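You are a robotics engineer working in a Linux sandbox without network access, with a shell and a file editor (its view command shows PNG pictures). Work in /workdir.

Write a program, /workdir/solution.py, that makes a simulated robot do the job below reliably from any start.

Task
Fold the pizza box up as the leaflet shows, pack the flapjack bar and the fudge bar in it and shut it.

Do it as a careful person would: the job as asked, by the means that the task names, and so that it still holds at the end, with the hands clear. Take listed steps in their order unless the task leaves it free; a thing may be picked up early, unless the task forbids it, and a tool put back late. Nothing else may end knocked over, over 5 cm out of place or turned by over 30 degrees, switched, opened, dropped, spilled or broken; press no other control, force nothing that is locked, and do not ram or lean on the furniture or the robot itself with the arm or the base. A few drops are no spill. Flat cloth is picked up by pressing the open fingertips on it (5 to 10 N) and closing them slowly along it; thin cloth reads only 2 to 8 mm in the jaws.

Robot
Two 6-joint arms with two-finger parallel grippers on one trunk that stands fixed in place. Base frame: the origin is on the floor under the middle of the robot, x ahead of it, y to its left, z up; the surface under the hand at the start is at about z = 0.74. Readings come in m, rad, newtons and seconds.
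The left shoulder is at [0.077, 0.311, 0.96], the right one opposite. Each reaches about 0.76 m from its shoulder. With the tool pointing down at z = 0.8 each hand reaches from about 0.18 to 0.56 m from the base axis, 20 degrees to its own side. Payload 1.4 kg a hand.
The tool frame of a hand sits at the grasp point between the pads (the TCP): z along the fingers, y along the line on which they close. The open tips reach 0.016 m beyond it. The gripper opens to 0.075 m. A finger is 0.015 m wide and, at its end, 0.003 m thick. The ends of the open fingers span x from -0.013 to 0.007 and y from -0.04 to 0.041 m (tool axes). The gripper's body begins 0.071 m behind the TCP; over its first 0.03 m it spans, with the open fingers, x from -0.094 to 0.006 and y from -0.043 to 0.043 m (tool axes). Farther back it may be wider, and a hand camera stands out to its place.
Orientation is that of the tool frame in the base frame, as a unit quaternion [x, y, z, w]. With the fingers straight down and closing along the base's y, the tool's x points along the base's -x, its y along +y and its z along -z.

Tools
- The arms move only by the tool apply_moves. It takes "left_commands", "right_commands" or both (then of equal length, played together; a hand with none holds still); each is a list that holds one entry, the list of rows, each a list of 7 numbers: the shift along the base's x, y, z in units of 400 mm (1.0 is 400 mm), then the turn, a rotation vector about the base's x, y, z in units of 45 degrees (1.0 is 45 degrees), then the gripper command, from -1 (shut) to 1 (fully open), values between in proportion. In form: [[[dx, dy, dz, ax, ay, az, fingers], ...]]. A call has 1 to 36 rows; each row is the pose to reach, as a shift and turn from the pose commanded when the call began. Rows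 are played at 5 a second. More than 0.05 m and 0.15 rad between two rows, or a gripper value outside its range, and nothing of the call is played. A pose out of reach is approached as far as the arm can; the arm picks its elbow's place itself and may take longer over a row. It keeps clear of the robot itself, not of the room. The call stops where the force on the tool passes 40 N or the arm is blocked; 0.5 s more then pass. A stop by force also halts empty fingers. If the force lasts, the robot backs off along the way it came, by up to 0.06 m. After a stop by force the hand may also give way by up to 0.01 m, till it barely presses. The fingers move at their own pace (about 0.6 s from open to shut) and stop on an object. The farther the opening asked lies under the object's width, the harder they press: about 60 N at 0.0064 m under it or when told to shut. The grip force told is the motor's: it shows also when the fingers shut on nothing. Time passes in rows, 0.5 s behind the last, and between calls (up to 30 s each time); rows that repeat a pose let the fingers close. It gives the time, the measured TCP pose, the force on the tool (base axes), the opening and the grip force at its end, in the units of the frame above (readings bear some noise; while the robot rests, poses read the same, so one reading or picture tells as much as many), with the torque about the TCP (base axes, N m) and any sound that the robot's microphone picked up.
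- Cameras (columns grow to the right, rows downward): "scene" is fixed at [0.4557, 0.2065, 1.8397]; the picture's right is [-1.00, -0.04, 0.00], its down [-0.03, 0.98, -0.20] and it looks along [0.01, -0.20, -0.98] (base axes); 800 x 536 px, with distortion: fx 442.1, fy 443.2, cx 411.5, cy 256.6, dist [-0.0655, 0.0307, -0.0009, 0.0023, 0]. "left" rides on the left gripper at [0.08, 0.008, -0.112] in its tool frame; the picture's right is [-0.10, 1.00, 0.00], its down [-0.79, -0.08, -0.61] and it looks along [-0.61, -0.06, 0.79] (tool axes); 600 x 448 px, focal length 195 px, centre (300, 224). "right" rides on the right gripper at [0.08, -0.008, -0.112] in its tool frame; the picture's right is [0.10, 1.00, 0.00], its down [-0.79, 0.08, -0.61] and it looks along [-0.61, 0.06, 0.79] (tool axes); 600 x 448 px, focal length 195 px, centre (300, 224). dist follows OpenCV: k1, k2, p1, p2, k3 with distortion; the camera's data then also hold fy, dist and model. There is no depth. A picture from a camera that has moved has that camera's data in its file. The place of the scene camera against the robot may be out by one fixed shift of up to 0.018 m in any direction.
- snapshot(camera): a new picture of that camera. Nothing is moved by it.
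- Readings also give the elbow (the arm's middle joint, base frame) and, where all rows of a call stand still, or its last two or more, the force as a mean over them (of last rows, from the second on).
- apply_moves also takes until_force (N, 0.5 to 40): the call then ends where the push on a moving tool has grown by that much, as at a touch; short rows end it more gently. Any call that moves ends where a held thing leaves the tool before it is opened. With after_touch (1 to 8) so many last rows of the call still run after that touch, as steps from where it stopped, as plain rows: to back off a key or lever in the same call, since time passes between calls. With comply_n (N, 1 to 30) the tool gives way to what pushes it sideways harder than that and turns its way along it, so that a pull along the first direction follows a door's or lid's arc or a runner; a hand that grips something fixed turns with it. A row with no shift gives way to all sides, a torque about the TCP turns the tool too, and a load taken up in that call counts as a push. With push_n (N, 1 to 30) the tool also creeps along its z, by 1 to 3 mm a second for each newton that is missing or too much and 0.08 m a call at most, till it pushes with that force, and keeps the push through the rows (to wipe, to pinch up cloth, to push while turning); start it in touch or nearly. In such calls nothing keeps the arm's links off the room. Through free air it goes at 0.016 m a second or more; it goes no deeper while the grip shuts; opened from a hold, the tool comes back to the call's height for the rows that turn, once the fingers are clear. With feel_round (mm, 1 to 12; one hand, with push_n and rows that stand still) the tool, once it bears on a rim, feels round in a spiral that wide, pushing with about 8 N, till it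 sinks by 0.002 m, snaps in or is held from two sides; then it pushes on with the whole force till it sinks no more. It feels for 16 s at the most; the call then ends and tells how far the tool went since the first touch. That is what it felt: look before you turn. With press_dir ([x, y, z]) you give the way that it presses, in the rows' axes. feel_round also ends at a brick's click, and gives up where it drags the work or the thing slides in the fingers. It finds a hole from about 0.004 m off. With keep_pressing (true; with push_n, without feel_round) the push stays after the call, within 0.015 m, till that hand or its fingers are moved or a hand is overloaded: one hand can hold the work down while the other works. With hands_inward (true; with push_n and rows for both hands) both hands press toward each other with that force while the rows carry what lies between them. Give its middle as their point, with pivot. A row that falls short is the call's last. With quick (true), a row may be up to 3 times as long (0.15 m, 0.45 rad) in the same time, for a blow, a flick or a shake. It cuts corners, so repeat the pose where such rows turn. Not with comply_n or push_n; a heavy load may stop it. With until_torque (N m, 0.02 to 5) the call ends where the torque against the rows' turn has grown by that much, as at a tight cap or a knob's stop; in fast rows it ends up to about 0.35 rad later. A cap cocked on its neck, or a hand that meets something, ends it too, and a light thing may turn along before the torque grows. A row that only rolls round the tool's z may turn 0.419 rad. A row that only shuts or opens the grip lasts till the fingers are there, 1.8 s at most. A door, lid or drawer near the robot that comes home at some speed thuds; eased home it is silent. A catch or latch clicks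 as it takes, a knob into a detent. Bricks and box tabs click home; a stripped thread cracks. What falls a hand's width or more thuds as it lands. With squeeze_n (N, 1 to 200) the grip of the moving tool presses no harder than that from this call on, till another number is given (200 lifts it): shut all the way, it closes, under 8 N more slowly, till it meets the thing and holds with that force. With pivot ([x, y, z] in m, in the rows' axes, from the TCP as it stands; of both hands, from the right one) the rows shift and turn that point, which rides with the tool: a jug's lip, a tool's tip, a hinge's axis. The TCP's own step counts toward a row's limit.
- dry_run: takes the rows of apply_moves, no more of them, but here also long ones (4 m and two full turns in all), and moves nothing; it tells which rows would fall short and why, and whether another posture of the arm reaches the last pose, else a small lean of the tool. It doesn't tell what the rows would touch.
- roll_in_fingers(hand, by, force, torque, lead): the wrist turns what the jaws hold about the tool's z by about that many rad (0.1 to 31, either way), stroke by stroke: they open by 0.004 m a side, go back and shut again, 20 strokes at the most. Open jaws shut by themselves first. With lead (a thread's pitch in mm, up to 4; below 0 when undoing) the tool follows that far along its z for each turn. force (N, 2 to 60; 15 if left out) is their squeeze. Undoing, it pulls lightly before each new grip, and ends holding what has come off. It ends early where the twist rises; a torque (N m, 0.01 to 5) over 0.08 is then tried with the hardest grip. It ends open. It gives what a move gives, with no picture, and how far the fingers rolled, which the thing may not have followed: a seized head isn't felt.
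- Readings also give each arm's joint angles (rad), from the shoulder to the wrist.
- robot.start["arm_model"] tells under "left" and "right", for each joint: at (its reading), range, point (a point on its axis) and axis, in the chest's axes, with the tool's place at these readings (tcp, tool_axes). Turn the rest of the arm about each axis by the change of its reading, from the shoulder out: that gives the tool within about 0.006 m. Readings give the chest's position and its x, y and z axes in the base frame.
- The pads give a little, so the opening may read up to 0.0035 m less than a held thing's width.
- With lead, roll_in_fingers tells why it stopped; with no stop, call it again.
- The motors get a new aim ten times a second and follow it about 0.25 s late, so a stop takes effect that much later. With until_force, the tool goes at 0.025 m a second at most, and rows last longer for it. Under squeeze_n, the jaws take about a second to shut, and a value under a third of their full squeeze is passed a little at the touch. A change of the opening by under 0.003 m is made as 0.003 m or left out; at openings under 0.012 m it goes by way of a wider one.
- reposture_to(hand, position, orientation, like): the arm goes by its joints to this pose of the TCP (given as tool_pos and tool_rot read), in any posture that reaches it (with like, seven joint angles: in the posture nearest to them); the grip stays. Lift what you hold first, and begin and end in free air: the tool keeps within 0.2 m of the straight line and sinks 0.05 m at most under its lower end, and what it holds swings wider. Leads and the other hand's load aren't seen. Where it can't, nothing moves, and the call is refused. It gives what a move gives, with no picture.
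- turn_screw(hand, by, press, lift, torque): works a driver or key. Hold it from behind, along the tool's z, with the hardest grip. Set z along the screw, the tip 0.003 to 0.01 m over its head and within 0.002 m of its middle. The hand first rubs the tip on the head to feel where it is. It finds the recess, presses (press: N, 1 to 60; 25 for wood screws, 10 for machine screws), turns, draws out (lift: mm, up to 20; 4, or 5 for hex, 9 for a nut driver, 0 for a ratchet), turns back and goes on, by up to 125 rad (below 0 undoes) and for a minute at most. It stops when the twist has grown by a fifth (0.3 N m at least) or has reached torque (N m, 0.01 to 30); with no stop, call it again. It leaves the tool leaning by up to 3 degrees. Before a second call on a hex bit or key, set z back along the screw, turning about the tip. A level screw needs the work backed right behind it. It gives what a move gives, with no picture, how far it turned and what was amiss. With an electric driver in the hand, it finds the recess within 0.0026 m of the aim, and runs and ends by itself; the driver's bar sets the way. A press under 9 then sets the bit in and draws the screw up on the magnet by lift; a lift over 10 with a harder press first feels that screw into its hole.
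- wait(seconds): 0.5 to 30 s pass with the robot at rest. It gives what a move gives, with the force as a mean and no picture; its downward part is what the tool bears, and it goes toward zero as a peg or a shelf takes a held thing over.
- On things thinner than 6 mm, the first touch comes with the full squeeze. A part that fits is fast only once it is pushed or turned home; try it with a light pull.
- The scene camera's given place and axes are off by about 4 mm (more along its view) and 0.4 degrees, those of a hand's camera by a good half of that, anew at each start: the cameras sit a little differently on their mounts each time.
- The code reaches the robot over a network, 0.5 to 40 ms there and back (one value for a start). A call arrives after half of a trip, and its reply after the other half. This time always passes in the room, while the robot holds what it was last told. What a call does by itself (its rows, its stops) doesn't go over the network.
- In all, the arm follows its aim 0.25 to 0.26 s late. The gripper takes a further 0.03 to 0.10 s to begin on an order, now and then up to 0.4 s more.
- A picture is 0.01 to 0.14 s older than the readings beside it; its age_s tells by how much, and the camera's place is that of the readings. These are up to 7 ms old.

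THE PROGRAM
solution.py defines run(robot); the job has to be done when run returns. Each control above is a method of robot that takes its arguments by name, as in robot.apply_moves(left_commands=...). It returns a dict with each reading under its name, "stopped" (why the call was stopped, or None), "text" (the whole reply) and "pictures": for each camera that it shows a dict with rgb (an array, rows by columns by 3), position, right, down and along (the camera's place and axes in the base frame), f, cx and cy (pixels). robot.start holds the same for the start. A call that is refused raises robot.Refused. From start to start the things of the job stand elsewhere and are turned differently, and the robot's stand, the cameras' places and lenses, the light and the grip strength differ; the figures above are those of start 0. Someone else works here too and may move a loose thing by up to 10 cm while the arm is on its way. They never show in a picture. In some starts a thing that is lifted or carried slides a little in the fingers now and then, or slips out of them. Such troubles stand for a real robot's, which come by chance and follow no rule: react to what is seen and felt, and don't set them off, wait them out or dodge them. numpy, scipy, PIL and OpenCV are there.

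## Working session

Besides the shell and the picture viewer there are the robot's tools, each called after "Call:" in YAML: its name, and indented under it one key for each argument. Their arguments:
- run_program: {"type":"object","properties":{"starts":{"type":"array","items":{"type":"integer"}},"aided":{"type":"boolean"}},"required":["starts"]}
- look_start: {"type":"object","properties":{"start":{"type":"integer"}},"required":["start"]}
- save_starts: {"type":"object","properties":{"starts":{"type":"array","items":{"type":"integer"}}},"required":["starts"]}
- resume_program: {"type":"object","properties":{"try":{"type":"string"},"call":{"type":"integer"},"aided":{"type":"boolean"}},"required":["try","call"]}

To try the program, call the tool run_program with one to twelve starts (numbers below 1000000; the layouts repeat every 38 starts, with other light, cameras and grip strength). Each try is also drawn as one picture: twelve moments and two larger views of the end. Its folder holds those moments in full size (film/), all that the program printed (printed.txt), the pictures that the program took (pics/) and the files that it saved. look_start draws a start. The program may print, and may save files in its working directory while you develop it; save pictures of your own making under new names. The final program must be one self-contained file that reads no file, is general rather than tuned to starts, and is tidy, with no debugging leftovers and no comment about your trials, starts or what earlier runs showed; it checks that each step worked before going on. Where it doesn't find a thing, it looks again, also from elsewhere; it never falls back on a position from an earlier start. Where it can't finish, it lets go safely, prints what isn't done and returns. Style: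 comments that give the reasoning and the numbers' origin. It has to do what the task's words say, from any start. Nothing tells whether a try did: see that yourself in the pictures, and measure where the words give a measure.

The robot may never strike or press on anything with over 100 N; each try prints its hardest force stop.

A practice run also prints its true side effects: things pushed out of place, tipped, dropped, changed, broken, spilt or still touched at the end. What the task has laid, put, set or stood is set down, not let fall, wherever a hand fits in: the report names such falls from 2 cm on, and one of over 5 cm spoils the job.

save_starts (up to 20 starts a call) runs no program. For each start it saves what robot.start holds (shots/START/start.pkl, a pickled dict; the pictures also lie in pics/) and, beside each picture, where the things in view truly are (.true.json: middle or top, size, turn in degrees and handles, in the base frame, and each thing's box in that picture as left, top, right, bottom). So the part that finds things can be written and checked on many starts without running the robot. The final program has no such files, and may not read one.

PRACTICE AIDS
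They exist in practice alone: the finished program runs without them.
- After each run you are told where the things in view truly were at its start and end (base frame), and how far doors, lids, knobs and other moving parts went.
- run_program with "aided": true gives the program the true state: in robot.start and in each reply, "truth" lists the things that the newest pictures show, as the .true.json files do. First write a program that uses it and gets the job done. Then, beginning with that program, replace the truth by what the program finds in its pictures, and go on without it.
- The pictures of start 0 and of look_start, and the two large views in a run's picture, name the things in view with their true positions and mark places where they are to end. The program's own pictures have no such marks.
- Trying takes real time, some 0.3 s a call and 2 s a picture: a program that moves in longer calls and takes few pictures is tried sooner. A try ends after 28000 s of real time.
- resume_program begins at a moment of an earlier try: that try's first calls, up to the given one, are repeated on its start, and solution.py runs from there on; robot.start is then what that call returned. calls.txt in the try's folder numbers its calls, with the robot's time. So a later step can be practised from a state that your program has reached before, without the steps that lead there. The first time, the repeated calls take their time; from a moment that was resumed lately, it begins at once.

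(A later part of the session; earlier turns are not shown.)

```bash
cd /workdir; cat src/f_fold.py
```

```text
KEEP,GIVE=0.65,12.
# flap: the crease it turns about, its length, where along the crease the fingers may go
FLAPS={'side+':('side+',53.,(-70,70)),'side-':('side-',53.,(-70,70)),'wing+':('wing+',45.3,(-285,-208)),'wing-':('wing-',45.3,(-285,-208)),
       'flap':('flap',44.9,(-52,52)),'inner':('top',59.2,(-24,24)),'front':('front',59.,(-60,60))}
def crease_frame(st,name,along=0):
    """A point of the crease, and the direction across it, away from the parent panel."""
    parent,p,d,_=PANELS[name]; R,t=st.frames()[parent]; d=np.array([*d,0.]); p=np.array([*p,0.])+abs(d[[1,0,2]])*along
    return t+R@p,R@d
def with_angles(st,angles):
    st=st.copy(); st.ang.update(angles); return st
def bent(name,angle): return {'top':angle/2,'inner':angle/2} if name=='inner' else {name:angle}
def bend(st,name): return st.ang['top']+st.ang['inner'] if name=='inner' else st.ang[name]
def arc(r,degrees): return r*heading(degrees)[:2]
class Jaws:
    """A hand whose jaws close across a level crease. Places are (out from the crease, up from the card's middle); lean > 0 tips the hand the way the flap folds."""
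    def __init__(s,st,crease,h,sign,along,pitch):
        s.h,s.sign=h,sign; s.p,out=crease_frame(st,crease,along); s.out=unit(out*[1,1,0]); s.axis=cross(s.out,Z); s.p[2]=TABLE+THICK/2
        y=s.out*sign; s.R=rot(y,pitch)@np.array([cross(y,-Z),y,-Z]).T; s.tip=TIP-X*10*ramp(s.R[2,0],-0.1,0.1)
    def pose(s,which,place,lean,w,f=(0,0),grip=None):
        """which: -1 puts the inner fingertip at the place, 1 the outer one, 0 the point between them."""
        return Pt(s.p+s.out*place[0]+Z*place[1],rot(s.axis,lean)@s.R,w,s.tip+Y*which*s.sign*w/2,s.out*f[0]+Z*f[1],grip)
    def pin(s,d,lean,w,press=0,grip=None,up=0,both=False):
        return s.pose(both-1,[-d,THICK/2+up]+arc(both*w/2,lean),lean,w,(0,-press),grip)
    def place(s,p): return np.array([(p-s.p)@s.out,p[2]-s.p[2]])
def rate(b,h,keys,other=None):
    """The worth of a hand's key poses: their least clearance, which counts for little beyond 12 mm."""
    m=np.inf
    for pt,card,touch in keys:
        m=min(m,b.spare(h,pt,card,touch,other))
        if m<-15: return m
    return min(m,12)+0.1*min(m,40)
# ---------------------------------------------------------------- folding a flap with one hand
FLAT_LEAN,MOST_LEAN=-2.2,46.
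def pinch_steps(L,d,start,goal,lean0=0.):
    """(flap angle, lean of the hand, opening) while one fingertip pins the card d inside the crease and the other carries the flap's edge round."""
    out=[]; A=np.array([-d,THICK/2]); lean=lean0
    for th in np.r_[np.arange(start,goal,1.),goal]:
        E=arc(L,th)-A; psi,far=azimuth(E),np.linalg.norm(E)
        if not out: overlap=far*np.sin(np.radians(psi-lean0))
        stuck=psi-np.degrees(np.arcsin(min(overlap/far,1)))
        lean=max(lean,min(max(min(stuck,lean+1) if th-lean<58 else lean0,th-78 if th>78 else lean0),MOST_LEAN))
        if lean>=MOST_LEAN and th-lean<40: out.append((th,lean,out[-1][2])); break
        w=max(far*np.cos(np.radians(psi-lean))+THICK/2*abs(np.sin(np.radians(th-lean))),0)
        if th>90+lean: w=(d*np.sin(np.radians(th))+THICK)/np.sin(np.radians(th-lean))
        out.append((th,lean,w))
    return np.array(out)
def farthest(name): return {'inner':28,'side+':36,'side-':36}.get(name,40)
def plan_pinch(b,st,name,draws=100):
    crease,L,span=FLAPS[name]; now=bend(st,name); touch=(name,crease,PANELS[crease][0])+('fear+','fear-')*(name=='inner')
    cards=[Card(with_angles(st,bent(name,a))) for a in(now,max(now,45),135)]
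    def score(h,sign,along,pitch):
        J=Jaws(st,crease,h,sign,along,pitch); d=OPEN-7-L
        keys=[(J.pin(d,MOST_LEAN,62,21),cards[1],touch),(J.pin(6,FLAT_LEAN,OPEN,27),cards[0],touch),(J.pin(20,0,OPEN,up=70),cards[0],touch),(J.pin(farthest(name),MOST_LEAN,20,21),cards[2],touch)]
        if name=='inner': keys=[(J.pin(10,42,60,21),cards[1],touch),*keys[1:3]]
        return rate(b,h,keys)-0.12*abs(pitch)-abs(along-np.mean(span))*0.02+min(b.room.on_table(J.p-J.out*15)-25,0)+0.2*(now<LOW)*min(b.room.on_table(J.p+J.out*L)-10,0)
    return search(score,list(HANDS),[1,-1],span,(-40,40),draws=draws)
def rest_angle(farthest): return KEEP*(farthest-GIVE)
def pinch_pass(b,name,how,goal,squeeze,hold):
    """Fold the flap toward `goal` once and let it go. Returns how far it can have gone."""
    crease,L,_=FLAPS[name]; st=b.est.box(); J=Jaws(st,crease,*how); h=J.h; now=max(bend(st,name),0); low=now<LOW; lean=FLAT_LEAN
    d=6 if low else min(OPEN-7-L*np.cos(np.radians(now)),farthest(name)); S=pinch_steps(L,d,now,goal,lean); w0=min(S[0,2]+(11 if low else 14),OPEN)
    high=L*np.sin(np.radians(now))+12; above=J.pin(d,lean,w0,up=high); press=24 if low else 21
    if np.linalg.norm(b.aim[h].point(above.at)-above.point())>60 or np.trace(b.aim[h].R.T@above.R)<2.8: b.travel(h,J.pin(d,lean,w0,up=high+20))
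    b.go(h,above,step=15,free=True,squeeze_n=200)
    off=(above.point()-b.here(h).point(above.at))*[0.7,0.7,0]
    def down(w,force,grip=None): return J.pin(d,FLAT_LEAN,w,force,grip,-3,low).but(off,grip=grip)
    rows=b.path(h,[down(w0,0)],step=12); rows+=rows[-1:]+between(rows[-1],down(w0,press+3*low),12); rows+=rows[-1:]
    rows+=between(rows[-1],down(S[0,2],press+3*low,S[0,2]-20),2.7); rows+=rows[-1:]*3
    caught=True
    if low:
        b.play({h:rows},again=2,squeeze_n=squeeze); rows=[]; rep(b,h,'catch'); caught=b.width(h)>L-9 and b.last[h+'_finger_force']>5
        if caught: d=max(b.width(h)+1-L,1); S=pinch_steps(L,d,now,goal,lean)
    if caught:
        elbow=[inverse(h,pt.tcp,pt.R)[2] for pt in(J.pin(d,lean,w) for _,lean,w in S)]
        t=np.r_[0,np.cumsum(np.max([abs(np.diff(S[:,1]))/np.where(S[1:,1]<(22 if low else 8),3.5,6),abs(np.diff(S[:,2]))/4,abs(np.diff(elbow))/0.07],0))+1e-6]
        for k in np.linspace(0,t[-1],int(t[-1])+2)[1:]:
            th,lean,w=(np.interp(k,t,S[:,i]) for i in range(3)); grip=max(w-20+12*ramp(th,100,135),0)
            rows.append(J.pin(d,lean,w,press,grip,up=-3-lean/12).but(off*low,grip=grip))
        b.play({h:rows},again=2,carry_on=S[-1,0]>100,squeeze_n=squeeze); rep(b,h,'d%.0f %s'%(d,I(S[-1])))
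        if b.last[h+'_finger_force']>3 or S[-1,0]>100: b.wait(hold)
    high=max(high,L*np.sin(np.radians(min(rest_angle(S[-1,0]+20),90)))+14)
    b.go(h,J.pin(d,lean,OPEN,press*0.5),J.pin(d,lean*0.6*(not low),OPEN,3),J.pin(d,0,OPEN,up=high),step=15,spin=8,squeeze_n=200,again=1,carry_on=True)
    return S[-1,0]+(8 if low else 25) if caught else 25
LOW=10
def fold_flap(b,name,plan,least,most):
    """Pinch the flap up, further each time, until it rests at `least` degrees or the card has slid out of good reach."""
    def spread(low,high):
        low,high=low-4,max(high,low+5); top=0.2*(low+high)
        return {name:(low-top,high-top),'top':(top-3,top+3)} if name=='inner' else {name:(low,high)}
    room,how=plan; h=how[0]; make_way(b,OTHER[h]); let_go(b,h)
    b.travel(h,Jaws(b.est.box(),FLAPS[name][0],*how).pin(15,0,OPEN,up=30+40*(name=='inner' or bend(b.est.box(),name)>15))); st=observe(b,h)
    for _ in range(5):
        now=bend(st,name)
        if now>=least or b.spare(h,Jaws(st,FLAPS[name][0],*how).pin(6,FLAT_LEAN,OPEN,27),Card(st),NAMES)<min(room-8,-2): return
        goal,squeeze,hold=(50,17,2) if now<LOW else (70,10,2) if now<22 else (145,11,2 if now<38 else 4)
        b.outcomes=(spread(now,rest_angle(goal+25)),)
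        b.outcomes=(spread(now,rest_angle(pinch_pass(b,name,how,min(goal,most),squeeze,hold))),); st=review(b,h)
# ---------------------------------------------------------------- holding the card down
RIM=((89,89),(-55,55),52)
def hold_pose(st,h,u,v,z,tilt,side,roll,up=0,press=0):
    """Shut fingertips on the card, or a little apart on the front wall's rim, which then lies between them."""
    p=st.c+st.R@[u,v,THICK]; R=leaning(h,p,tilt,side,roll)
    return Pt(p+Z*(z+up),R,3*(z>0),TIP-X*10*ramp(R[2,0],-0.1,0.1),-Z*press)
def plan_hold(b,st,h,patch,cards,other,draws=100,press=18):
    """The best way for a hand to press somewhere on the patch (range of u, range of v, height). A hold that it has already is kept if it will do."""
    *spans,z=patch; touch=('front','top','inner','fear+','fear-','flap') if z else ('base','back','lid','front')
    def score(u,v,*lean):
        pt=hold_pose(st,h,u,v,z,*lean,press=press); m=rate(b,h,[(pt,cards[0],touch)],other); tilt=np.hypot(*lean[:2])
        if m>-15: m=min(m,rate(b,h,[(pt,c,touch) for c in cards[1:]]+[(pt.but(Z*(35 if z else 65),f=(0,0,0)),cards[0],())],other if z else None))
        return m-0.05*tilt-0.25*max(tilt-24,0)-0.01*abs(lean[2])-0.02*abs(v-np.mean(spans[1]))+min(b.room.on_table(pt.point())-20,0)
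    now=b.holding.get(h)
    if now and now[2]==z and all(lo<=x<=hi for x,(lo,hi) in zip(now,spans)) and score(*now[:2],*now[3:])>4: return score(*now[:2],*now[3:]),now
    value,(u,v,*lean)=search(score,*spans,(-30,40),(-30,30),(-100,100),draws=2*draws)
    return value,[u,v,z,*lean]
def best_pair(b,st,options,draws):
    """The best way to share the work: (score, working hand's arguments, holding hand's). Each option is a plan for the working hand: its score, its arguments, its key poses from where the work begins, and the patch to be held."""
    best=(-np.inf,None,None)
    for value,how,keys,patch in sorted(options,key=lambda f:-f[0]-2*(OTHER[f[1][0]] in b.holding)):
        if value<-15 and best[1] is None: best=(value,how,None)
        if value<max(best[0],-15) or best[0]>10: continue
        h=how[0]; q0,q1=(inverse(h,p.tcp,p.R) for p in(rest_pose(h),keys[0][0]))
        other=np.r_[b.bulk(h,*(k[0] for k in keys)),obstacle(*(arm_balls(h,q0+(q1-q0)*t,OPEN) for t in(0.4,0.7)))]
        held=plan_hold(b,st,OTHER[h],patch,list(dict.fromkeys(k[1] for k in keys)),other,draws)
        best=max(best,(min(value,held[0]+3),how,held[1]),key=lambda f:f[0])
    return best
def let_go(b,h):
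    if h not in b.holding: return
    g=OTHER[h]; pt=b.aim[h].but(f=(0,0,0)); up=pt.but(Z*65)
    if apart(b.balls(h,up),b.bulk(g))<20: b.travel(g,rest_pose(g))
    del b.holding[h]; b.go(h,pt,up,step=20)
def come_clear(b):
    """End all pushing, and lift both hands off the work together, so that neither gets in the other's way; then draw them apart."""
    b.holding={}; eased={}
    for h in HANDS: pt=b.here(h); eased[h]=pt.but(w=max(pt.w,20))
    lift=max(TABLE+85-min(pt.point(TIP)[2] for pt in eased.values()),0); near=apart(b.balls('left'),b.bulk('right'))<60
    raised={h:pt.but(Z*lift) for h,pt in eased.items() if near or lift>10 and pt.point(TIP)[2]<TABLE+75}
    parted={h:pt.but(unit((shoulder(h)-pt.tcp)*[1,1,0])*55) for h,pt in raised.items() if near}
    for poses in({h:eased[h] for h in raised},raised,parted):
        with suppress(Stuck):
            if poses: b.play({h:b.path(h,[pt],step=14) for h,pt in poses.items()},squeeze_n=200,again=1,carry_on=True)
def make_way(b,h):
    let_go(b,h)
    if not b.at_rest(h): b.travel(h,rest_pose(h))
def take_hold(b,h,how):
    """Have the other hand hold the box for hand h. 18 N on the card gives 10 N of friction, twice what a fold takes."""
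    g=OTHER[h]; let_go(b,h)
    if b.holding.get(g)==how: return
    make_way(b,h); let_go(b,g); rim=how[2]>0; b.travel(g,hold_pose(b.est.box(),g,*how,up=35 if rim else 65)); st=observe(b,g)
    over=hold_pose(st,g,*how,up=7); shift=follow(b,g,[over],step=14,most=10)
    if rim: shift=settle(b,g,over,shift,most=10)
    pt=hold_pose(st,g,*how,press=14 if rim else 18).but(shift*[1,1,0]); b.holding[g]=how; b.go(g,pt,pt,pt,again=1); rep(b,g,'hold')
def follow(b,h,pts,shift=None,step=9,most=25,**kw):
    """Go through the poses, aiming off by `shift`; return the shift that also makes up for the error now left."""
    shift=np.zeros(3) if shift is None else shift
    b.go(h,*(p.but(shift,grip=p.grip) for p in pts),step=step,again=1,carry_on=True,**kw); err=pts[-1].point()-b.here(h).point(pts[-1].at); b.err=err; b.err_t=b.last['time_s']
    shift=shift+0.9*err; return shift*min(1,most/np.linalg.norm(shift))
def settle(b,h,pt,shift,times=2,**kw):
    for _ in range(times):
        if np.linalg.norm(b.err)>2.5: shift=follow(b,h,[pt,pt],shift,**kw)
    return shift
# ---------------------------------------------------------------- folding a flap with two hands
def scoop_pose(J,L,angle,start,lean,gap=0,force=(0,0),w=34):
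    """The outer pad behind a flap that stood at `start`: the flap's edge bears on the pad until the flap is the steeper of the two, then the fingertip bears on the flap. `force` is (toward the crease, round it)."""
    face=max(angle,90+lean); overlap=np.interp(angle,[35,80],[min(L*np.sin(np.radians(start))+THICK/2,14),14])
    tip=arc(L,angle)-arc(overlap,face)+arc(THICK/2*np.cos(np.radians(face-angle))+3*ramp(angle,95,150),face-90)
    return J.pose(1,tip+[gap,0],lean,w,arc(-force[0],angle)+arc(force[1],angle+90))
def plan_scoop(b,st,name,goal,draws=100):
    crease,L,span=FLAPS[name]; now=st.ang[name]; cards=[Card(with_angles(st,{name:a})) for a in(now,min(goal,100),goal)]; touch=(name,PANELS[name][0])
    def keys(h,sign,along,pitch,lean):
        J=Jaws(st,crease,h,sign,along,pitch); first=scoop_pose(J,L,now,now,lean,gap=9)
        return [(first.but(Z*45),cards[0],()),(first,cards[0],touch),(scoop_pose(J,L,min(goal,100),now,lean),cards[1],touch),(scoop_pose(J,L,goal,now,lean),cards[2],touch)]
    def plan(h,part):
        def score(sign,along,pitch,lean): return rate(b,h,keys(h,sign,along,pitch,lean))-0.06*abs(pitch)-0.05*abs(lean+12)-0.2*max(45-now+lean,0)
        value,how=search(score,[1,-1],part,(-40,40),(-30,15),draws=draws//2)
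        lo,hi=(-75,125 if st.ang['front']<5 else 60) if name[0]=='s' else (-290,-165)
        return value,[h]+how,keys(h,*how),((max(how[1]-reach,lo),min(how[1]+reach,hi)),(-68,68),0)
    cuts=np.linspace(*span,4); reach=110 if name[0]=='s' else 60
    return best_pair(b,st,[plan(h,tuple(cuts[i:i+2])) for h in HANDS for i in range(3)],draws)
def scoop(b,name,plan,goal,force=0,seconds=5):
    """Push a flap that stands ajar round to `goal` and keep it there, while the other hand holds the box."""
    _,(*how,lean),hold=plan; h=how[0]; crease,L,_=FLAPS[name]; take_hold(b,h,hold)
    st=b.est.box(); now=st.ang[name]; b.travel(h,scoop_pose(Jaws(st,crease,*how),L,now,now,lean,gap=9).but(Z*45))
    st=observe(b,h); J=Jaws(st,crease,*how); begin=now=max(st.ang[name],0); free=min(goal,130)
    def pose(a,**k): return scoop_pose(J,L,a,now,lean,**k)
    def pushing(a): return pose(a,force=(np.interp(a,[25,60],[2,0]),np.interp(a,[0,90,150],[1,2.5,4])*min(0.3+(a-now)/40,1)))
    ears=[n for n in HINGES if PANELS[n][0]==name]; stood={name:(max(now-5,20),105)}
    b.outcomes=({**stood,**{n:(st.ang[n]-6,st.ang[n]+6) for n in ears}},{**stood,**dict.fromkeys(ears,(-50,8))})[:1+bool(force)]
    shift=follow(b,h,[pose(now,gap=9)],step=14)
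    for end in([85] if begin<70<95<free else [])+[free]:
        rows=[pushing(a) for a in np.linspace(begin,end,int(abs(end-begin)/8)+2)]; shift=follow(b,h,rows,shift*0.7,most=12); begin=end; rep(b,h,'at%d'%end)
    if goal>free:
        rows=[pushing(a) for a in np.linspace(free,goal,4)[1:]]
        if force:
            rows=[rows[0].but(shift*[1,1,0],f=-J.out*4.5-Z*4)]
            for down in range(8,force+1,4):
                pt=pose(goal).but(shift*[1,1,0],f=-J.out*7-Z*down); b.go(h,*rows,pt,pt,step=6,again=1); rows=[]; rep(b,h,str(down))
                if b.here(h).point(pt.at)[2]<pt.point()[2]+1: break
        else: settle(b,h,rows[-1],follow(b,h,rows,shift*0.7,step=6,most=12),most=14)
    b.wait(seconds); rep(b,h,'held')
    back=min(max(rest_angle(goal),now),85); b.go(h,*[pose(a,force=(0,(a-100)/15)) for a in(130,105) if a<goal],pose(back,gap=6),pose(back,gap=6).but(Z*50),step=14,again=1,carry_on=True)
    review(b,h)
# ---------------------------------------------------------------- the ears
SHUT=BALLS[BALLS[:,4]!=0]
EAR_ARM=45.
def ear_touch(st,name,angle,h,tilt,side,roll,low,twist,lead):
    """Shut fingers against the outer face of an ear: the fingertip's place, the tool's axes, the way to push, and where on the ear they bear (from its crease, above the side's)."""
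    su,sv=(1 if name[0]=='f' else -1),(1 if name[-1]=='+' else -1); F,t=with_angles(st,{name:angle}).frames()[name]; push=unit(F[:,2]*[1,1,0])
    R=rot(cross(push,Z),lead)@rot(Z,su*sv*twist*(70-angle))@leaning(h,st.c+st.R@[88.2*su,86.6*sv,0],tilt,side,roll)
    L=(SHUT[:,:3]-TIP+4*X)@R.T@F; r=SHUT[:,3]; along,up=EAR_ARM+su*L[:,0],low+sv*L[:,1]
    deep=np.where((along<60+0.7*r)&(up<51+0.7*r),L[:,2]+r,-99); i=deep.argmax(); soft=np.exp((deep-deep[i])/1.5)
    return t+F@[(88.2+EAR_ARM)*su,(86.6+low)*sv,-deep[i]-THICK/2],R,push,soft@along/soft.sum(),soft@up/soft.sum(),deep[i]
def ear_pose(st,name,angle,*how,gap=0,up=0,push=0):
    p,R,n=ear_touch(st,name,angle,*how)[:3]; p[2]=max(p[2],TABLE+12)
    return Pt(p-n*gap+Z*up,R,0,TIP-4*X,n*push)
def plan_ear(b,st,name,goal=142,draws=100):
    touch=(name,'base','back','front'); start=st.ang[name]; stages=[a for a in(15,65,110,goal) if a>start]; cards=[Card(with_angles(st,{name:a})) for a in(start,*stages)]
    def keys(*how): return [(ear_pose(st,name,start,*how,gap=9,up=60),cards[0],()),(ear_pose(st,name,start,*how,gap=4),cards[0],touch),*((ear_pose(st,name,a,*how),c,touch) for a,c in zip(stages,cards[1:]))]
    def tipping(*how):
        """A push high on the ear and near its crease tips the side wall. Early in the sweep that jams the ear's corner on the floor, late it bends the wall back out."""
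        bear=np.array([ear_touch(st,name,a,*how)[3:] for a in(max(start,10),130)])
        return [16*(start<45),6]@np.maximum(bear[:,1]/np.maximum(bear[:,0],10)-0.45,0)+0.25*np.maximum(bear[:,2]-12,0).sum()
    def plan(h):
        score,how=search(lambda *x:rate(b,h,keys(h,*x))-tipping(h,*x)-0.04*np.hypot(*x[:2]),(-20,45),(-35,35),(-100,100),(11,28),(0,0.9),(0,25),draws=draws*3//2)
        return score,[h]+how,keys(h,*how),RIM if st.ang['front']>60 else ((-125,60) if name[0]=='f' else (-60,125),(-65,65),0)
    return best_pair(b,st,[plan(h) for h in HANDS],draws)
def fold_ear(b,name,plan,goal,seconds):
    """Sweep an ear round to `goal` with shut fingers, while the other hand holds the box."""
    _,how,hold=plan; h=how[0]; side=PANELS[name][0]; take_hold(b,h,hold)
    st=b.est.box(); b.travel(h,ear_pose(st,name,st.ang[name],*how,gap=9,up=60)); st=observe(b,h); start=last=st.ang[name]
    def pose(a,**k): return ear_pose(st,name,a,*how,**k)
    b.outcomes=({name:(start-10,125),**({} if b.locked else {side:(st.ang[side]-13,st.ang[side]+5)})},)
    shift=follow(b,h,[pose(start,gap=9,up=60),pose(start,gap=9,up=3)],step=14,most=10)
    for end in(a for a in(50,goal) if a>start):
        rows=[pose(a,push=0.5+1.5*max(a,0)/140,up=np.interp(a,[0,70,140],[0,4,-1])) for a in np.linspace(last,end,int((end-last)/10)+2)]
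        shift=follow(b,h,rows,shift*0.7,step=15,most=10); last=end; rep(b,h,'at%d'%end)
        if np.linalg.norm(b.err)>22: break
    else: settle(b,h,rows[-1],shift,most=12); b.wait(seconds); rep(b,h,'held')
    back=min(last-45,80); b.go(h,*(pose(a,push=1) for a in(140,120,100) if a<last-10),pose(back,gap=3,up=3),pose(back,gap=3,up=62),step=14,again=1,carry_on=True)
    review(b,h)
# ---------------------------------------------------------------- the front wall
def curled(total):
    """The three creases of the front as the inner wall goes round."""
    front=np.interp(total,[35,70,110,150,180,210,270],[0,10,42,72,82,87,90]); top=min(0.52*(total-front),90)
    return {'front':front,'top':top,'inner':total-front-top}
def curl_pose(J,total,scoop,gap=0):
    """The inner fingertip behind the inner wall, until that has come up and leans over the ears."""
    a=curled(total); under=max(total,104+scoop)
    tip=arc(53,a['front'])+arc(6.9,a['front']+a['top'])+arc(52.3,total)-arc(np.interp(total,[80,125],[24,20]),under)+arc(np.interp(total,[100,170],[3.5,1.3]),under-90)
    if tip[1]<0.5: tip+=arc((0.5-tip[1])/np.sin(np.radians(under)),under)
    force=[np.interp(total,[30,70,110,148],v) for v in([0,-3,-3,-2.5],[0,1.2,-0.3,-2])]
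    return J.pose(-1,tip+[gap,0],np.interp(total,[85,140],[scoop,-15]),np.interp(total,[100,150],[0,62]),force)
# total angle: the inner fingertip's place (out, up), the opening and the force (out, up)
OVER={158:(-35,76,62,-3,-2),168:(-28,68,62,0.5,-3),183:(-27,58,55,1,-5),205:(-30,45,40,1,-6)}
def over_pose(J,total):
    """The fingertip slides out along the inner wall for a long lever, then draws the front wall back off the ears, which it would jam, and presses down."""
    out,up,w,*force=OVER[total]; return J.pose(-1,(out,up),-15,w,force)
ROLLED={'front':90,'top':82,'inner':97,'side+':89,'side-':89,'fear+':90,'fear-':90}
UNROLLED=(((84,94),(73,83),(95,105)),((74,92),(25,55),(85,120)),((38,66),(10,22),(20,85)),((10,40),(8,18),(15,55)))
def plan_press(b,st,h,other,draws=100):
    st=with_angles(st,ROLLED); return plan_hold(b,st,h,((88,88),(-68,68),52),[Card(st)],other,draws,26)
def curled_up(st): return bend(st,'inner')>75
def wedged(st): return st.ang['front']>75 and st.ang['front']+bend(st,'inner')>215
def plan_roll(b,st,draws=100):
    touch=('front','top','inner','fear+','fear-'); cards=[Card(st)]+[Card(with_angles(st,curled(a))) for a in(110,158,205,270)]
    def keys(h,sign,along,pitch,scoop):
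        J=Jaws(st,'front',h,sign,along,pitch); first=roll_start(J,st,scoop); poses=curl_pose(J,110,scoop),cover_pose(J,scoop,60) if curled_up(st) else over_pose(J,158),over_pose(J,205),J.pose(1,(1.3,16),0,35)
        return [(first.but(Z*50),cards[0],()),(first,cards[0],touch)]+[(pt,c,touch) for pt,c in zip(poses,cards[1:])][int(curled_up(st)):]
    def plan(h,span):
        def worth(sign,along,pitch,scoop): return rate(b,h,keys(h,sign,along,pitch,scoop))-0.1*abs(pitch+20*sign*np.sign(along))-0.1*(scoop+40)-0.08*(45-abs(along))
        score,how=search(worth,[1,-1],span,(-40,40),(-40,-22),draws=draws*2//3)
        if score>-15: score=min(score,plan_press(b,st,OTHER[h],b.bulk(h,Jaws(st,'front',h,*how[:3]).pose(0,(-3,10),0,9)),draws//2)[0]+3)
        return score,[h]+how,keys(h,*how),((-42,10),(-65,65),0)
    return best_pair(b,st,[plan(h,span) for h in HANDS for span in((-45,-20),(20,45))],draws)
def upright_pose(J,front,start,scoop,**kw):
    """The outer pad stands the front wall up; the curled inner wall, 58 mm long, passes between the jaws."""
    return scoop_pose(J,53,front,start,max(scoop,-28),w=70,**kw)
def cover_pose(J,scoop,w):
    """With the outer pad on the upright front wall, the hand leans out until the inner fingertip is above the inner wall's edge."""
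    return J.pose(1,(1.3,42),scoop,w,(-2,0))
def roll_start(J,st,scoop):
    """Where the fingers begin: before the inner wall's edge, or astride the front if an earlier go has left it curled."""
    if curled_up(st): return upright_pose(J,st.ang['front'],st.ang['front'],scoop,gap=16)
    if st.ang['front']<30: return curl_pose(J,st.ang['front']+bend(st,'inner'),scoop,gap=18).but(f=(0,0,0))
    return curl_pose(J,118,scoop,gap=18).but(f=(0,0,0))
def roll_over(b,plan):
    """Carry the inner wall's edge up, over the ears and down, then seat its tabs."""
    _,(*how,scoop),hold=plan; h=how[0]; take_hold(b,h,hold)
    st=b.est.box(); b.travel(h,roll_start(Jaws(st,'front',*how),st,scoop).but(Z*50)); st=observe(b,h)
    J=Jaws(st,'front',*how); last=min(st.ang['front']+bend(st,'inner'),118); clicks=max(b.clicks+1,2); loose={n:(72,92) for n in ROLLED if n[-1] in'+-'}
    b.outcomes=tuple({**dict(zip(('front','top','inner'),ranges)),**loose} for ranges in UNROLLED)
    shift=follow(b,h,[roll_start(J,st,scoop)],step=14)
    if curled_up(st):
        now=st.ang['front']; shift=follow(b,h,[upright_pose(J,a,now,scoop,force=(0,2)) for a in np.linspace(now,90,7)],shift*0.7,step=5,most=12,squeeze_n=20); rep(b,h,'upright')
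        shift=follow(b,h,[cover_pose(J,scoop,w) for w in(70,70,60,50,50)],shift*0.7,step=5,most=12); rep(b,h,'cover')
    else:
        for a in(a for a in(80,115,140) if a>last):
            shift=follow(b,h,[curl_pose(J,t,scoop) for t in np.linspace(last,a,6)[1:]],shift*0.7,step=8 if a<100 else 4,most=12,squeeze_n=20); rep(b,h,str(a)); last=a
        pt=over_pose(J,158); shift=settle(b,h,pt,follow(b,h,[pt,pt],shift*0.7,step=4,most=16),1,most=16); shift-=J.out*(shift@J.out); rep(b,h,'158')
    for a in(168,183,205)[2*curled_up(st):]: shift=follow(b,h,[over_pose(J,a)]*2,shift*0.7,step=3,most=12); rep(b,h,str(a))
    if b.err[2]<-7: b.go(h,*[b.aim[h].but(f=J.out*5-Z*14)]*3,step=3,again=1,carry_on=True); rep(b,h,'harder')
    heard=b.clicks; close_wall(b,h,J,shift*[1,1,0])
    if b.width(h)<5: b.outcomes=b.outcomes[2:]
    try: seat_tabs(b,h,J,clicks)
    finally:
        if b.clicks>=heard+2: b.locked=True; b.est.fix(ROLLED); b.outcomes=({},)
    b.go(h,*[b.here(h).but(w=26 if b.locked else 60)]*2,squeeze_n=200,again=1,carry_on=True); come_clear(b); make_way(b,OTHER[h]); st=review(b,h)
    if b.clicks>=2 and st.ang['front']+bend(st,'inner')>258: b.locked=True; b.est.fix(ROLLED)
def close_wall(b,h,J,shift):
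    """Work the jaws down over the double wall and squeeze it, in turns. Fingertips on the floor would jam, so they are lifted off it first."""
    for down in(10,16,22):
        wedge=[J.pose(1,(1.3,z),lean,35,(-1,-down*part)).but(shift) for z,lean,part in((34,-10,0.5),(22,-5,1),(16,0,1),(16,0,1))]
        b.go(h,*wedge,step=4,again=3,carry_on=True,squeeze_n=20); rep(b,h,'down'); deep=J.place(b.here(h).point(J.tip))[1]<20
        if deep: b.go(h,*[J.pose(1,(1.3,16),0,35).but(shift/2)]*3,again=1,carry_on=True); rep(b,h,'up')
        b.go(h,*[J.pose(1,(1.3,16),0,9,(0,0 if deep else -6)).but(shift/2,grip=0)]*6,step=5,again=2,carry_on=True,squeeze_n=55); rep(b,h,'hard')
        if b.width(h)<13: break
def seat_tabs(b,h,J,clicks):
    """Squeeze the double wall until the tabs are over their slots, and have the other hand press them in."""
    if not 5<b.width(h)<16: return
    g=OTHER[h]; clamp=J.pose(0,(J.place(b.here(h).point(J.tip))[0],10),0,9,(0,-8))
    for n,a in ROLLED.items(): b.est.expect(n,a,2)
    b.go(h,clamp,clamp,clamp,again=1,carry_on=True,squeeze_n=200); rep(b,h,'eased')
    pt=b.aim[g].but(f=(0,0,0)); del b.holding[g]; b.go(g,pt,pt.but(Z*65),step=20); value,how=plan_press(b,b.est.box(),g,b.bulk(h),200); log('press %.0f'%value,I(how))
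    b.est.loosen(place=5,yaw=1.5); b.travel(g,hold_pose(b.est.box(),g,*how,up=35)); st=observe(b,g,steady=False)
    u=88.
    for _ in range(5):
        over=hold_pose(st,g,u,*how[1:],up=7); shift=settle(b,g,over,follow(b,g,[over],step=14,most=10),most=10)*[1,1,0]
        for f in(15,30):
            pt=hold_pose(st,g,u,*how[1:],press=f).but(shift); b.go(g,pt,pt,pt,again=2,carry_on=True); rep(b,g,str(f))
            if b.here(g).point(pt.at)[2]<TABLE+40: break
        b.wait(1.5); u+=3 if (b.here(g).point(pt.at)-st.c)@st.R[:,0]<74 else -2.3
        if b.clicks<clicks: b.go(h,*[clamp.but(w=14)]*3,again=1,carry_on=True); rep(b,h,'loose')
        if b.clicks>=clicks: return b.go(g,over)
        b.go(h,*[clamp]*3,again=2,carry_on=True); b.go(g,b.here(g).but(Z*(over.point()[2]-b.here(g).point(over.at)[2])),over,again=2,carry_on=True)
```

```bash
cd /workdir; sed -n '/@9 /,$p' runs/091_start47/out.txt | cut -c1-220 | head -80
```

```text
@9 242.9
#crease side- 15:r,-1,-49,0,-13 hold 60,38,0,12,0,41 t243 cpu46
  v18l  0.90/146  ERR side+:85~1
    hold l 61,41,0 e 3,0,-3 F 1,-2,18 w0/41 | 
  v19r  0.87/151  
    at130 r -48,-63,33 e 1,1,0 F 2,-4,2 w34/1 | side-=129
    8 r -48,-55,27 e 2,1,1 F 1,-6,10 w35/2 | side-=142 fear-=-15 bear-=-15
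    held r -48,-54,25 e 1,2,-1 F 0,-6,9 w35/2 | side-=144 fear-=-23 bear-=-23
  v20r  0.80/141 side-=84 fear-=-8 bear-=-8 ERR fear-:-21~16
  v21r  0.87/95  
@10 276.2
turn bear+ only 3
  places 16 best 7
#turn bear+ 3:r,-4,0,27,27,0,23 hold 124,35,0,21,-19,16 t276 cpu153
  v22l  0.82/145  
    hold l 126,37,0 e 4,-1,-3 F 1,-2,19 w0/41 | 
   !!  ['right OOR: row 19 (row 19: the arm would meet the other arm; short by 0.003 m and 0.017 rad)']
   !!  ['right OOR: row 1 (row 1: the arm would meet the other arm; short by 0.02 m and 0.087 rad)']
   !!  ['right OOR: row 1 (row 1: the arm would meet the other arm; short by 0.017 m and 0.07 rad)']
  v23r  0.90/163  
   !!  ['right OOR: row 1 (row 1: the arm would meet the other arm; short by 0.017 m and 0.07 rad)']
   !!  ['right OOR: row 1 (row 1: the arm would meet the other arm; short by 0.021 m and 0.07 rad)']
   !!  ['right OOR: row 1 (row 1: the arm would meet the other arm; short by 0.025 m and 0.07 rad)']
   !!  ['right OOR: row 1 (row 1: the arm would meet the other arm; short by 0.03 m and 0.07 rad)']
   !!  ['right OOR: row 1 (row 1: the arm would meet the other arm; short by 0.035 m and 0.07 rad)']
   !!  ['right OOR: row 1 (row 1: the arm would meet the other arm; short by 0.039 m and 0.07 rad)']
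STUCK an arm cannot follow its way
  v24r  0.89/154  
  v25r  0.95/210  
@11 343.6
#crease side+ 15:l,1,-17,0,-11 hold -64,-35,0,8,9,1 t344 cpu161
  v26r  0.90/186  
    hold r -71,-34,3 e -8,3,0 F -2,1,19 w0/38 | 
  v27l  0.78/125  
    at130 l -18,76,32 e -1,12,-1 F 0,6,3 w34/0 | side+=111
    8 l -18,63,25 e -2,16,-2 F 0,8,6 w34/1 | side+=136
    held l -18,63,25 e -2,16,-2 F -1,9,6 w34/1 | fear+=-3 bear+=-3
  v28l  0.82/141 side+=80 fear+=-1 bear+=-1 
@12 369.6
turn bear+ only 4
  places 16 best 8
#turn bear+ 4:r,-2,5,38,25,0,20 hold 120,32,0,23,-11,5 t370 cpu264
  v29l  0.82/139  
    hold l 120,36,-1 e 3,3,-3 F -1,3,21 w0/40 | 
   !!  ['right OOR: row 20 (row 20: the arm would meet the other arm; short by 0.02 m and 0.052 rad)']
   !!  ['right OOR: row 1 (row 1: the arm would meet the other arm; short by 0.025 m and 0.07 rad)']
  v30r  0.90/217  
   !!  ['right OOR: row 1 (row 1: the arm would meet the other arm; short by 0.026 m and 0.07 rad)']
   !!  ['right OOR: row 1 (row 1: the arm would meet the other arm; short by 0.027 m and 0.07 rad)']
   !!  ['right OOR: row 1 (row 1: the arm would meet the other arm; short by 0.032 m and 0.07 rad)']
   !!  ['right OOR: row 1 (row 1: the arm would meet the other arm; short by 0.035 m and 0.07 rad)']
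   !!  ['right OOR: row 1 (row 1: the arm would meet the other arm; short by 0.042 m and 0.07 rad)']
   !!  ['right OOR: row 1 (row 1: the arm would meet the other arm; short by 0.046 m and 0.07 rad)']
STUCK an arm cannot follow its way
  v31r  0.92/176  
@13 430.0
#turn bear+ 4:r,-6,1,28,25,0,25 hold 125,46,0,30,-14,-11 t430 cpu288
  v32l  0.93/167  
    hold l 124,51,-1 e -1,5,-4 F -2,3,23 w0/41 | 
   !!  ['right OOR: row 25 (row 25: the arm would meet the other arm; short by 0.011 m and 0.017 rad)']
   !!  ['right OOR: row 1 (row 1: the arm would meet the other arm; short by 0.03 m and 0.052 rad)']
   !!  ['right OOR: row 1 (row 1: the arm would meet the other arm; short by 0.025 m and 0.052 rad)']
   !!  ['right OOR: row 1 (row 1: the arm would meet the other arm; short by 0.035 m and 0.07 rad)']
STUCK an arm cannot follow its way
@14 476.4
#turn bear+ 3:r,-3,5,35,12,0,23 hold 117,36,0,20,-14,20 t476 cpu312
  v33l  0.86/157  
    hold l 118,40,-1 e 2,2,-3 F 0,0,20 w0/41 | 
   !!  ['right OOR: row 20 (row 20: the arm would meet the other arm; short by 0.019 m and 0.087 rad)']
   !!  ['right OOR: row 1 (row 1: the arm would meet the other arm; short by 0.018 m and 0.087 rad)']
  v34r  0.88/204  
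   !!  ['right OOR: row 1 (row 1: the arm would meet the other arm; short by 0.018 m and 0.087 rad)']
   !!  ['right OOR: row 1 (row 1: the arm would meet the other arm; short by 0.021 m and 0.087 rad)']
   !!  ['right OOR: row 1 (row 1: the arm would meet the other arm; short by 0.025 m and 0.087 rad)']
   !!  ['right OOR: row 1 (row 1: the arm would meet the other arm; short by 0.03 m and 0.087 rad)']
   !!  ['right OOR: row 1 (row 1: the arm would meet the other arm; short by 0.035 m and 0.087 rad)']
   !!  ['right OOR: row 1 (row 1: the arm would meet the other arm; short by 0.038 m and 0.087 rad)']
STUCK an arm cannot follow its way
  v35r  0.90/133  
@15 530.7
```

```bash
cd /workdir; cat dev/off.py; ls runs/091_start47 | grep -v '^v0\|^ck' ; head -c 1500 runs/091_start47/calls.txt; grep -c "other arm" runs/09*/out.txt runs/084*/out.txt | tr '\n' ' '
```

```text
import pickle,glob,json,sys,time
exec(''.join(open(f).read() for f in sorted(glob.glob('/workdir/src/[a-y]_*.py'))))
np.set_printoptions(suppress=True,linewidth=200,precision=1)
I=lambda v:','.join('%.0f'%x for x in np.ravel(v))
log=lambda *a:None
LAY=pickle.load(open('/workdir/dev/layouts.pkl','rb')); LAY[14]['edge']=(0,175); LAY[29]['edge']=(-45,172); LAY[34]['edge']=(-45,122); LAY[27]['edge']=(-45,125)
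class R0: pass
def body(k):
    r=R0(); r.start=pickle.load(open(f'/workdir/shots/{k}/start.pkl','rb')); b=Body(r); L=LAY[k]; b.room=Room(L['edge'],L['leaf'],dict(L['bars']))
    b.est.x[:2]=L['box'][:2]; b.est.x[5]=np.radians(L['box'][2]); b.aim={h:rest_pose(h) for h in HANDS}; return b
def fmt(r): return '%.0f:'%r[0]+','.join(x[0] if isinstance(x,str) else I(x) for x in r[1])
def at(place,ang={}): return State([*place[:2],TABLE],rot(Z,place[2]),ang)
def load(path):
    b=Body.__new__(Body); d,e,aim=pickle.load(open('/workdir/runs/'+path+'.pkl','rb')); b.cargo={}; b.__dict__.update(d)
    r=Room.__new__(Room); r.keep_out=[]; r.__dict__.update(b.room); b.room=r
    b.est=Belief.__new__(Belief); b.est.__dict__.update(e); b.aim={}
    for h,a in aim.items(): b.aim[h]=Pt.__new__(Pt); b.aim[h].__dict__.update(a)
    return b
def why(b,h,pt,card,touch=None,other=None,bar=None):
    "what limits a pose"
    q=inverse(h,pt.tcp,pt.R); P=arm_balls(h,q,pt.w); q=b.est.joints(h,pt.tcp,pt.R); m=150*(np.minimum(q-Q_LOW,Q_HIGH-q)-[0.05,0.05,0,0.1,0.15,0.1])
    out={'j%d'%(m.argmin()+1):m.min(),'elbow':150*(2.45-q[2]),'reach':2*(502-span(q))}
    gaps=card.gaps(P)-CARD_MARGIN; table=P[:,2]-TABLE-RADII-10*~SOFT
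    if touch is not None:
        for n in touch: gaps[NAMES.index(n),SOFT]=np.inf
        table[DEPTH<25]=np.inf
    i,j=np.unravel_index(gaps.argmin(),gaps.shape); out['%s@%d'%(NAMES[i],DEPTH[j])]=gaps.min(); out['table@%d'%DEPTH[table.argmin()]]=table.min()
    solid=(beyond(P,b.room.solids(bar))-RADII[:,None]).min(0)-[14,20,6,6][:len(b.room.solids(bar))]; out[['chest','leaf','bar','bar'][solid.argmin()]]=solid.min()
    if other is not None: out['other']=min(apart(P,other)-6,apart(arm_balls(h,q+pressing(h,q,pt),pt.w),other)-10)
    if np.linalg.norm(pt.f)>5: out['lag']=500*(MOST_LAG-abs(pressing(h,q,pt)[1]))
    return ' '.join('%s:%.0f'%(k,v) for k,v in sorted(out.items(),key=lambda f:f[1])[:2])
calls.txt
film
film.png
out.txt
pics
printed.txt
solution.py
1 1.9 s apply_moves
2 3.8 s apply_moves
3 3.8 s snapshot
4 6.1 s snapshot
5 6.1 s snapshot
6 11.0 s apply_moves
7 11.0 s snapshot
8 17.1 s apply_moves
9 17.1 s snapshot
10 20.8 s apply_moves
11 23.9 s apply_moves
12 23.9 s snapshot
13 27.8 s apply_moves
14 27.8 s snapshot
15 32.5 s apply_moves
16 35.2 s snapshot
17 46.7 s apply_moves
18 46.7 s snapshot
19 48.1 s apply_moves
20 49.3 s apply_moves
21 50.4 s apply_moves
22 52.7 s apply_moves
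23 53.9 s apply_moves
24 55.0 s apply_moves
25 56.5 s apply_moves
26 57.6 s apply_moves
27 59.1 s apply_moves
28 59.1 s snapshot
29 64.0 s apply_moves
30 65.6 s snapshot
31 77.6 s apply_moves
32 77.6 s snapshot
33 79.0 s apply_moves
34 80.6 s apply_moves
35 83.9 s apply_moves
36 85.4 s apply_moves
37 92.0 s apply_moves
38 92.0 s snapshot
39 93.3 s apply_moves
40 100.2 s apply_moves
41 100.2 s snapshot
42 106.9 s apply_moves
43 108.0 s snapshot
44 115.5 s apply_moves
45 115.5 s snapshot
46 117.0 s apply_moves
47 118.1 s apply_moves
48 119.2 s apply_moves
49 121.8 s apply_moves
50 123.0 s apply_moves
51 127.5 s apply_moves
52 129.1 s apply_moves
53 130.2 s apply_moves
54 131.7 s apply_moves
55 131.7 s snapshot
56 136.1 s apply_moves
57 142.4 s apply_moves
58 142.4 s snapshot
59 143.5 s apply_moves
60 147.0 s apply_moves
61 149.9 s apply_moves
62 152.4 s wait
63 155.3 s apply_moves
64 155.3 s snapshot
65 156.5 s apply_moves
66 161.5 s apply_moves
67 162.1 s apply_moves
68 164.4 s apply_moves
69 164.5 s snapshot
70 165.7 s apply_moves
71 172.9 sruns/090_start31/out.txt:0 runs/091_start40/out.txt:0 runs/091_start41/out.txt:5 runs/091_start42/out.txt:14 runs/091_start43/out.txt:0 runs/091_start44/out.txt:2 runs/091_start46/out.txt:0 runs/091_start47/out.txt:39 runs/091_start48/out.txt:1 runs/091_start49/out.txt:3 runs/091_start50/out.txt:3 runs/091_start52/out.txt:2 runs/091_start53/out.txt:0 runs/084_start0/out.txt:2 runs/084_start20/out.txt:1 runs/084_start21/out.txt:0 runs/084_start28/out.txt:9 runs/084_start30/out.txt:0 runs/084_start31/out.txt:37 runs/084_start32/out.txt:1 runs/084_start33/out.txt:14 runs/084_start34/out.txt:12 runs/084_start35/out.txt:3 runs/084_start36/out.txt:0 runs/084_start37/out.txt:0 
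```

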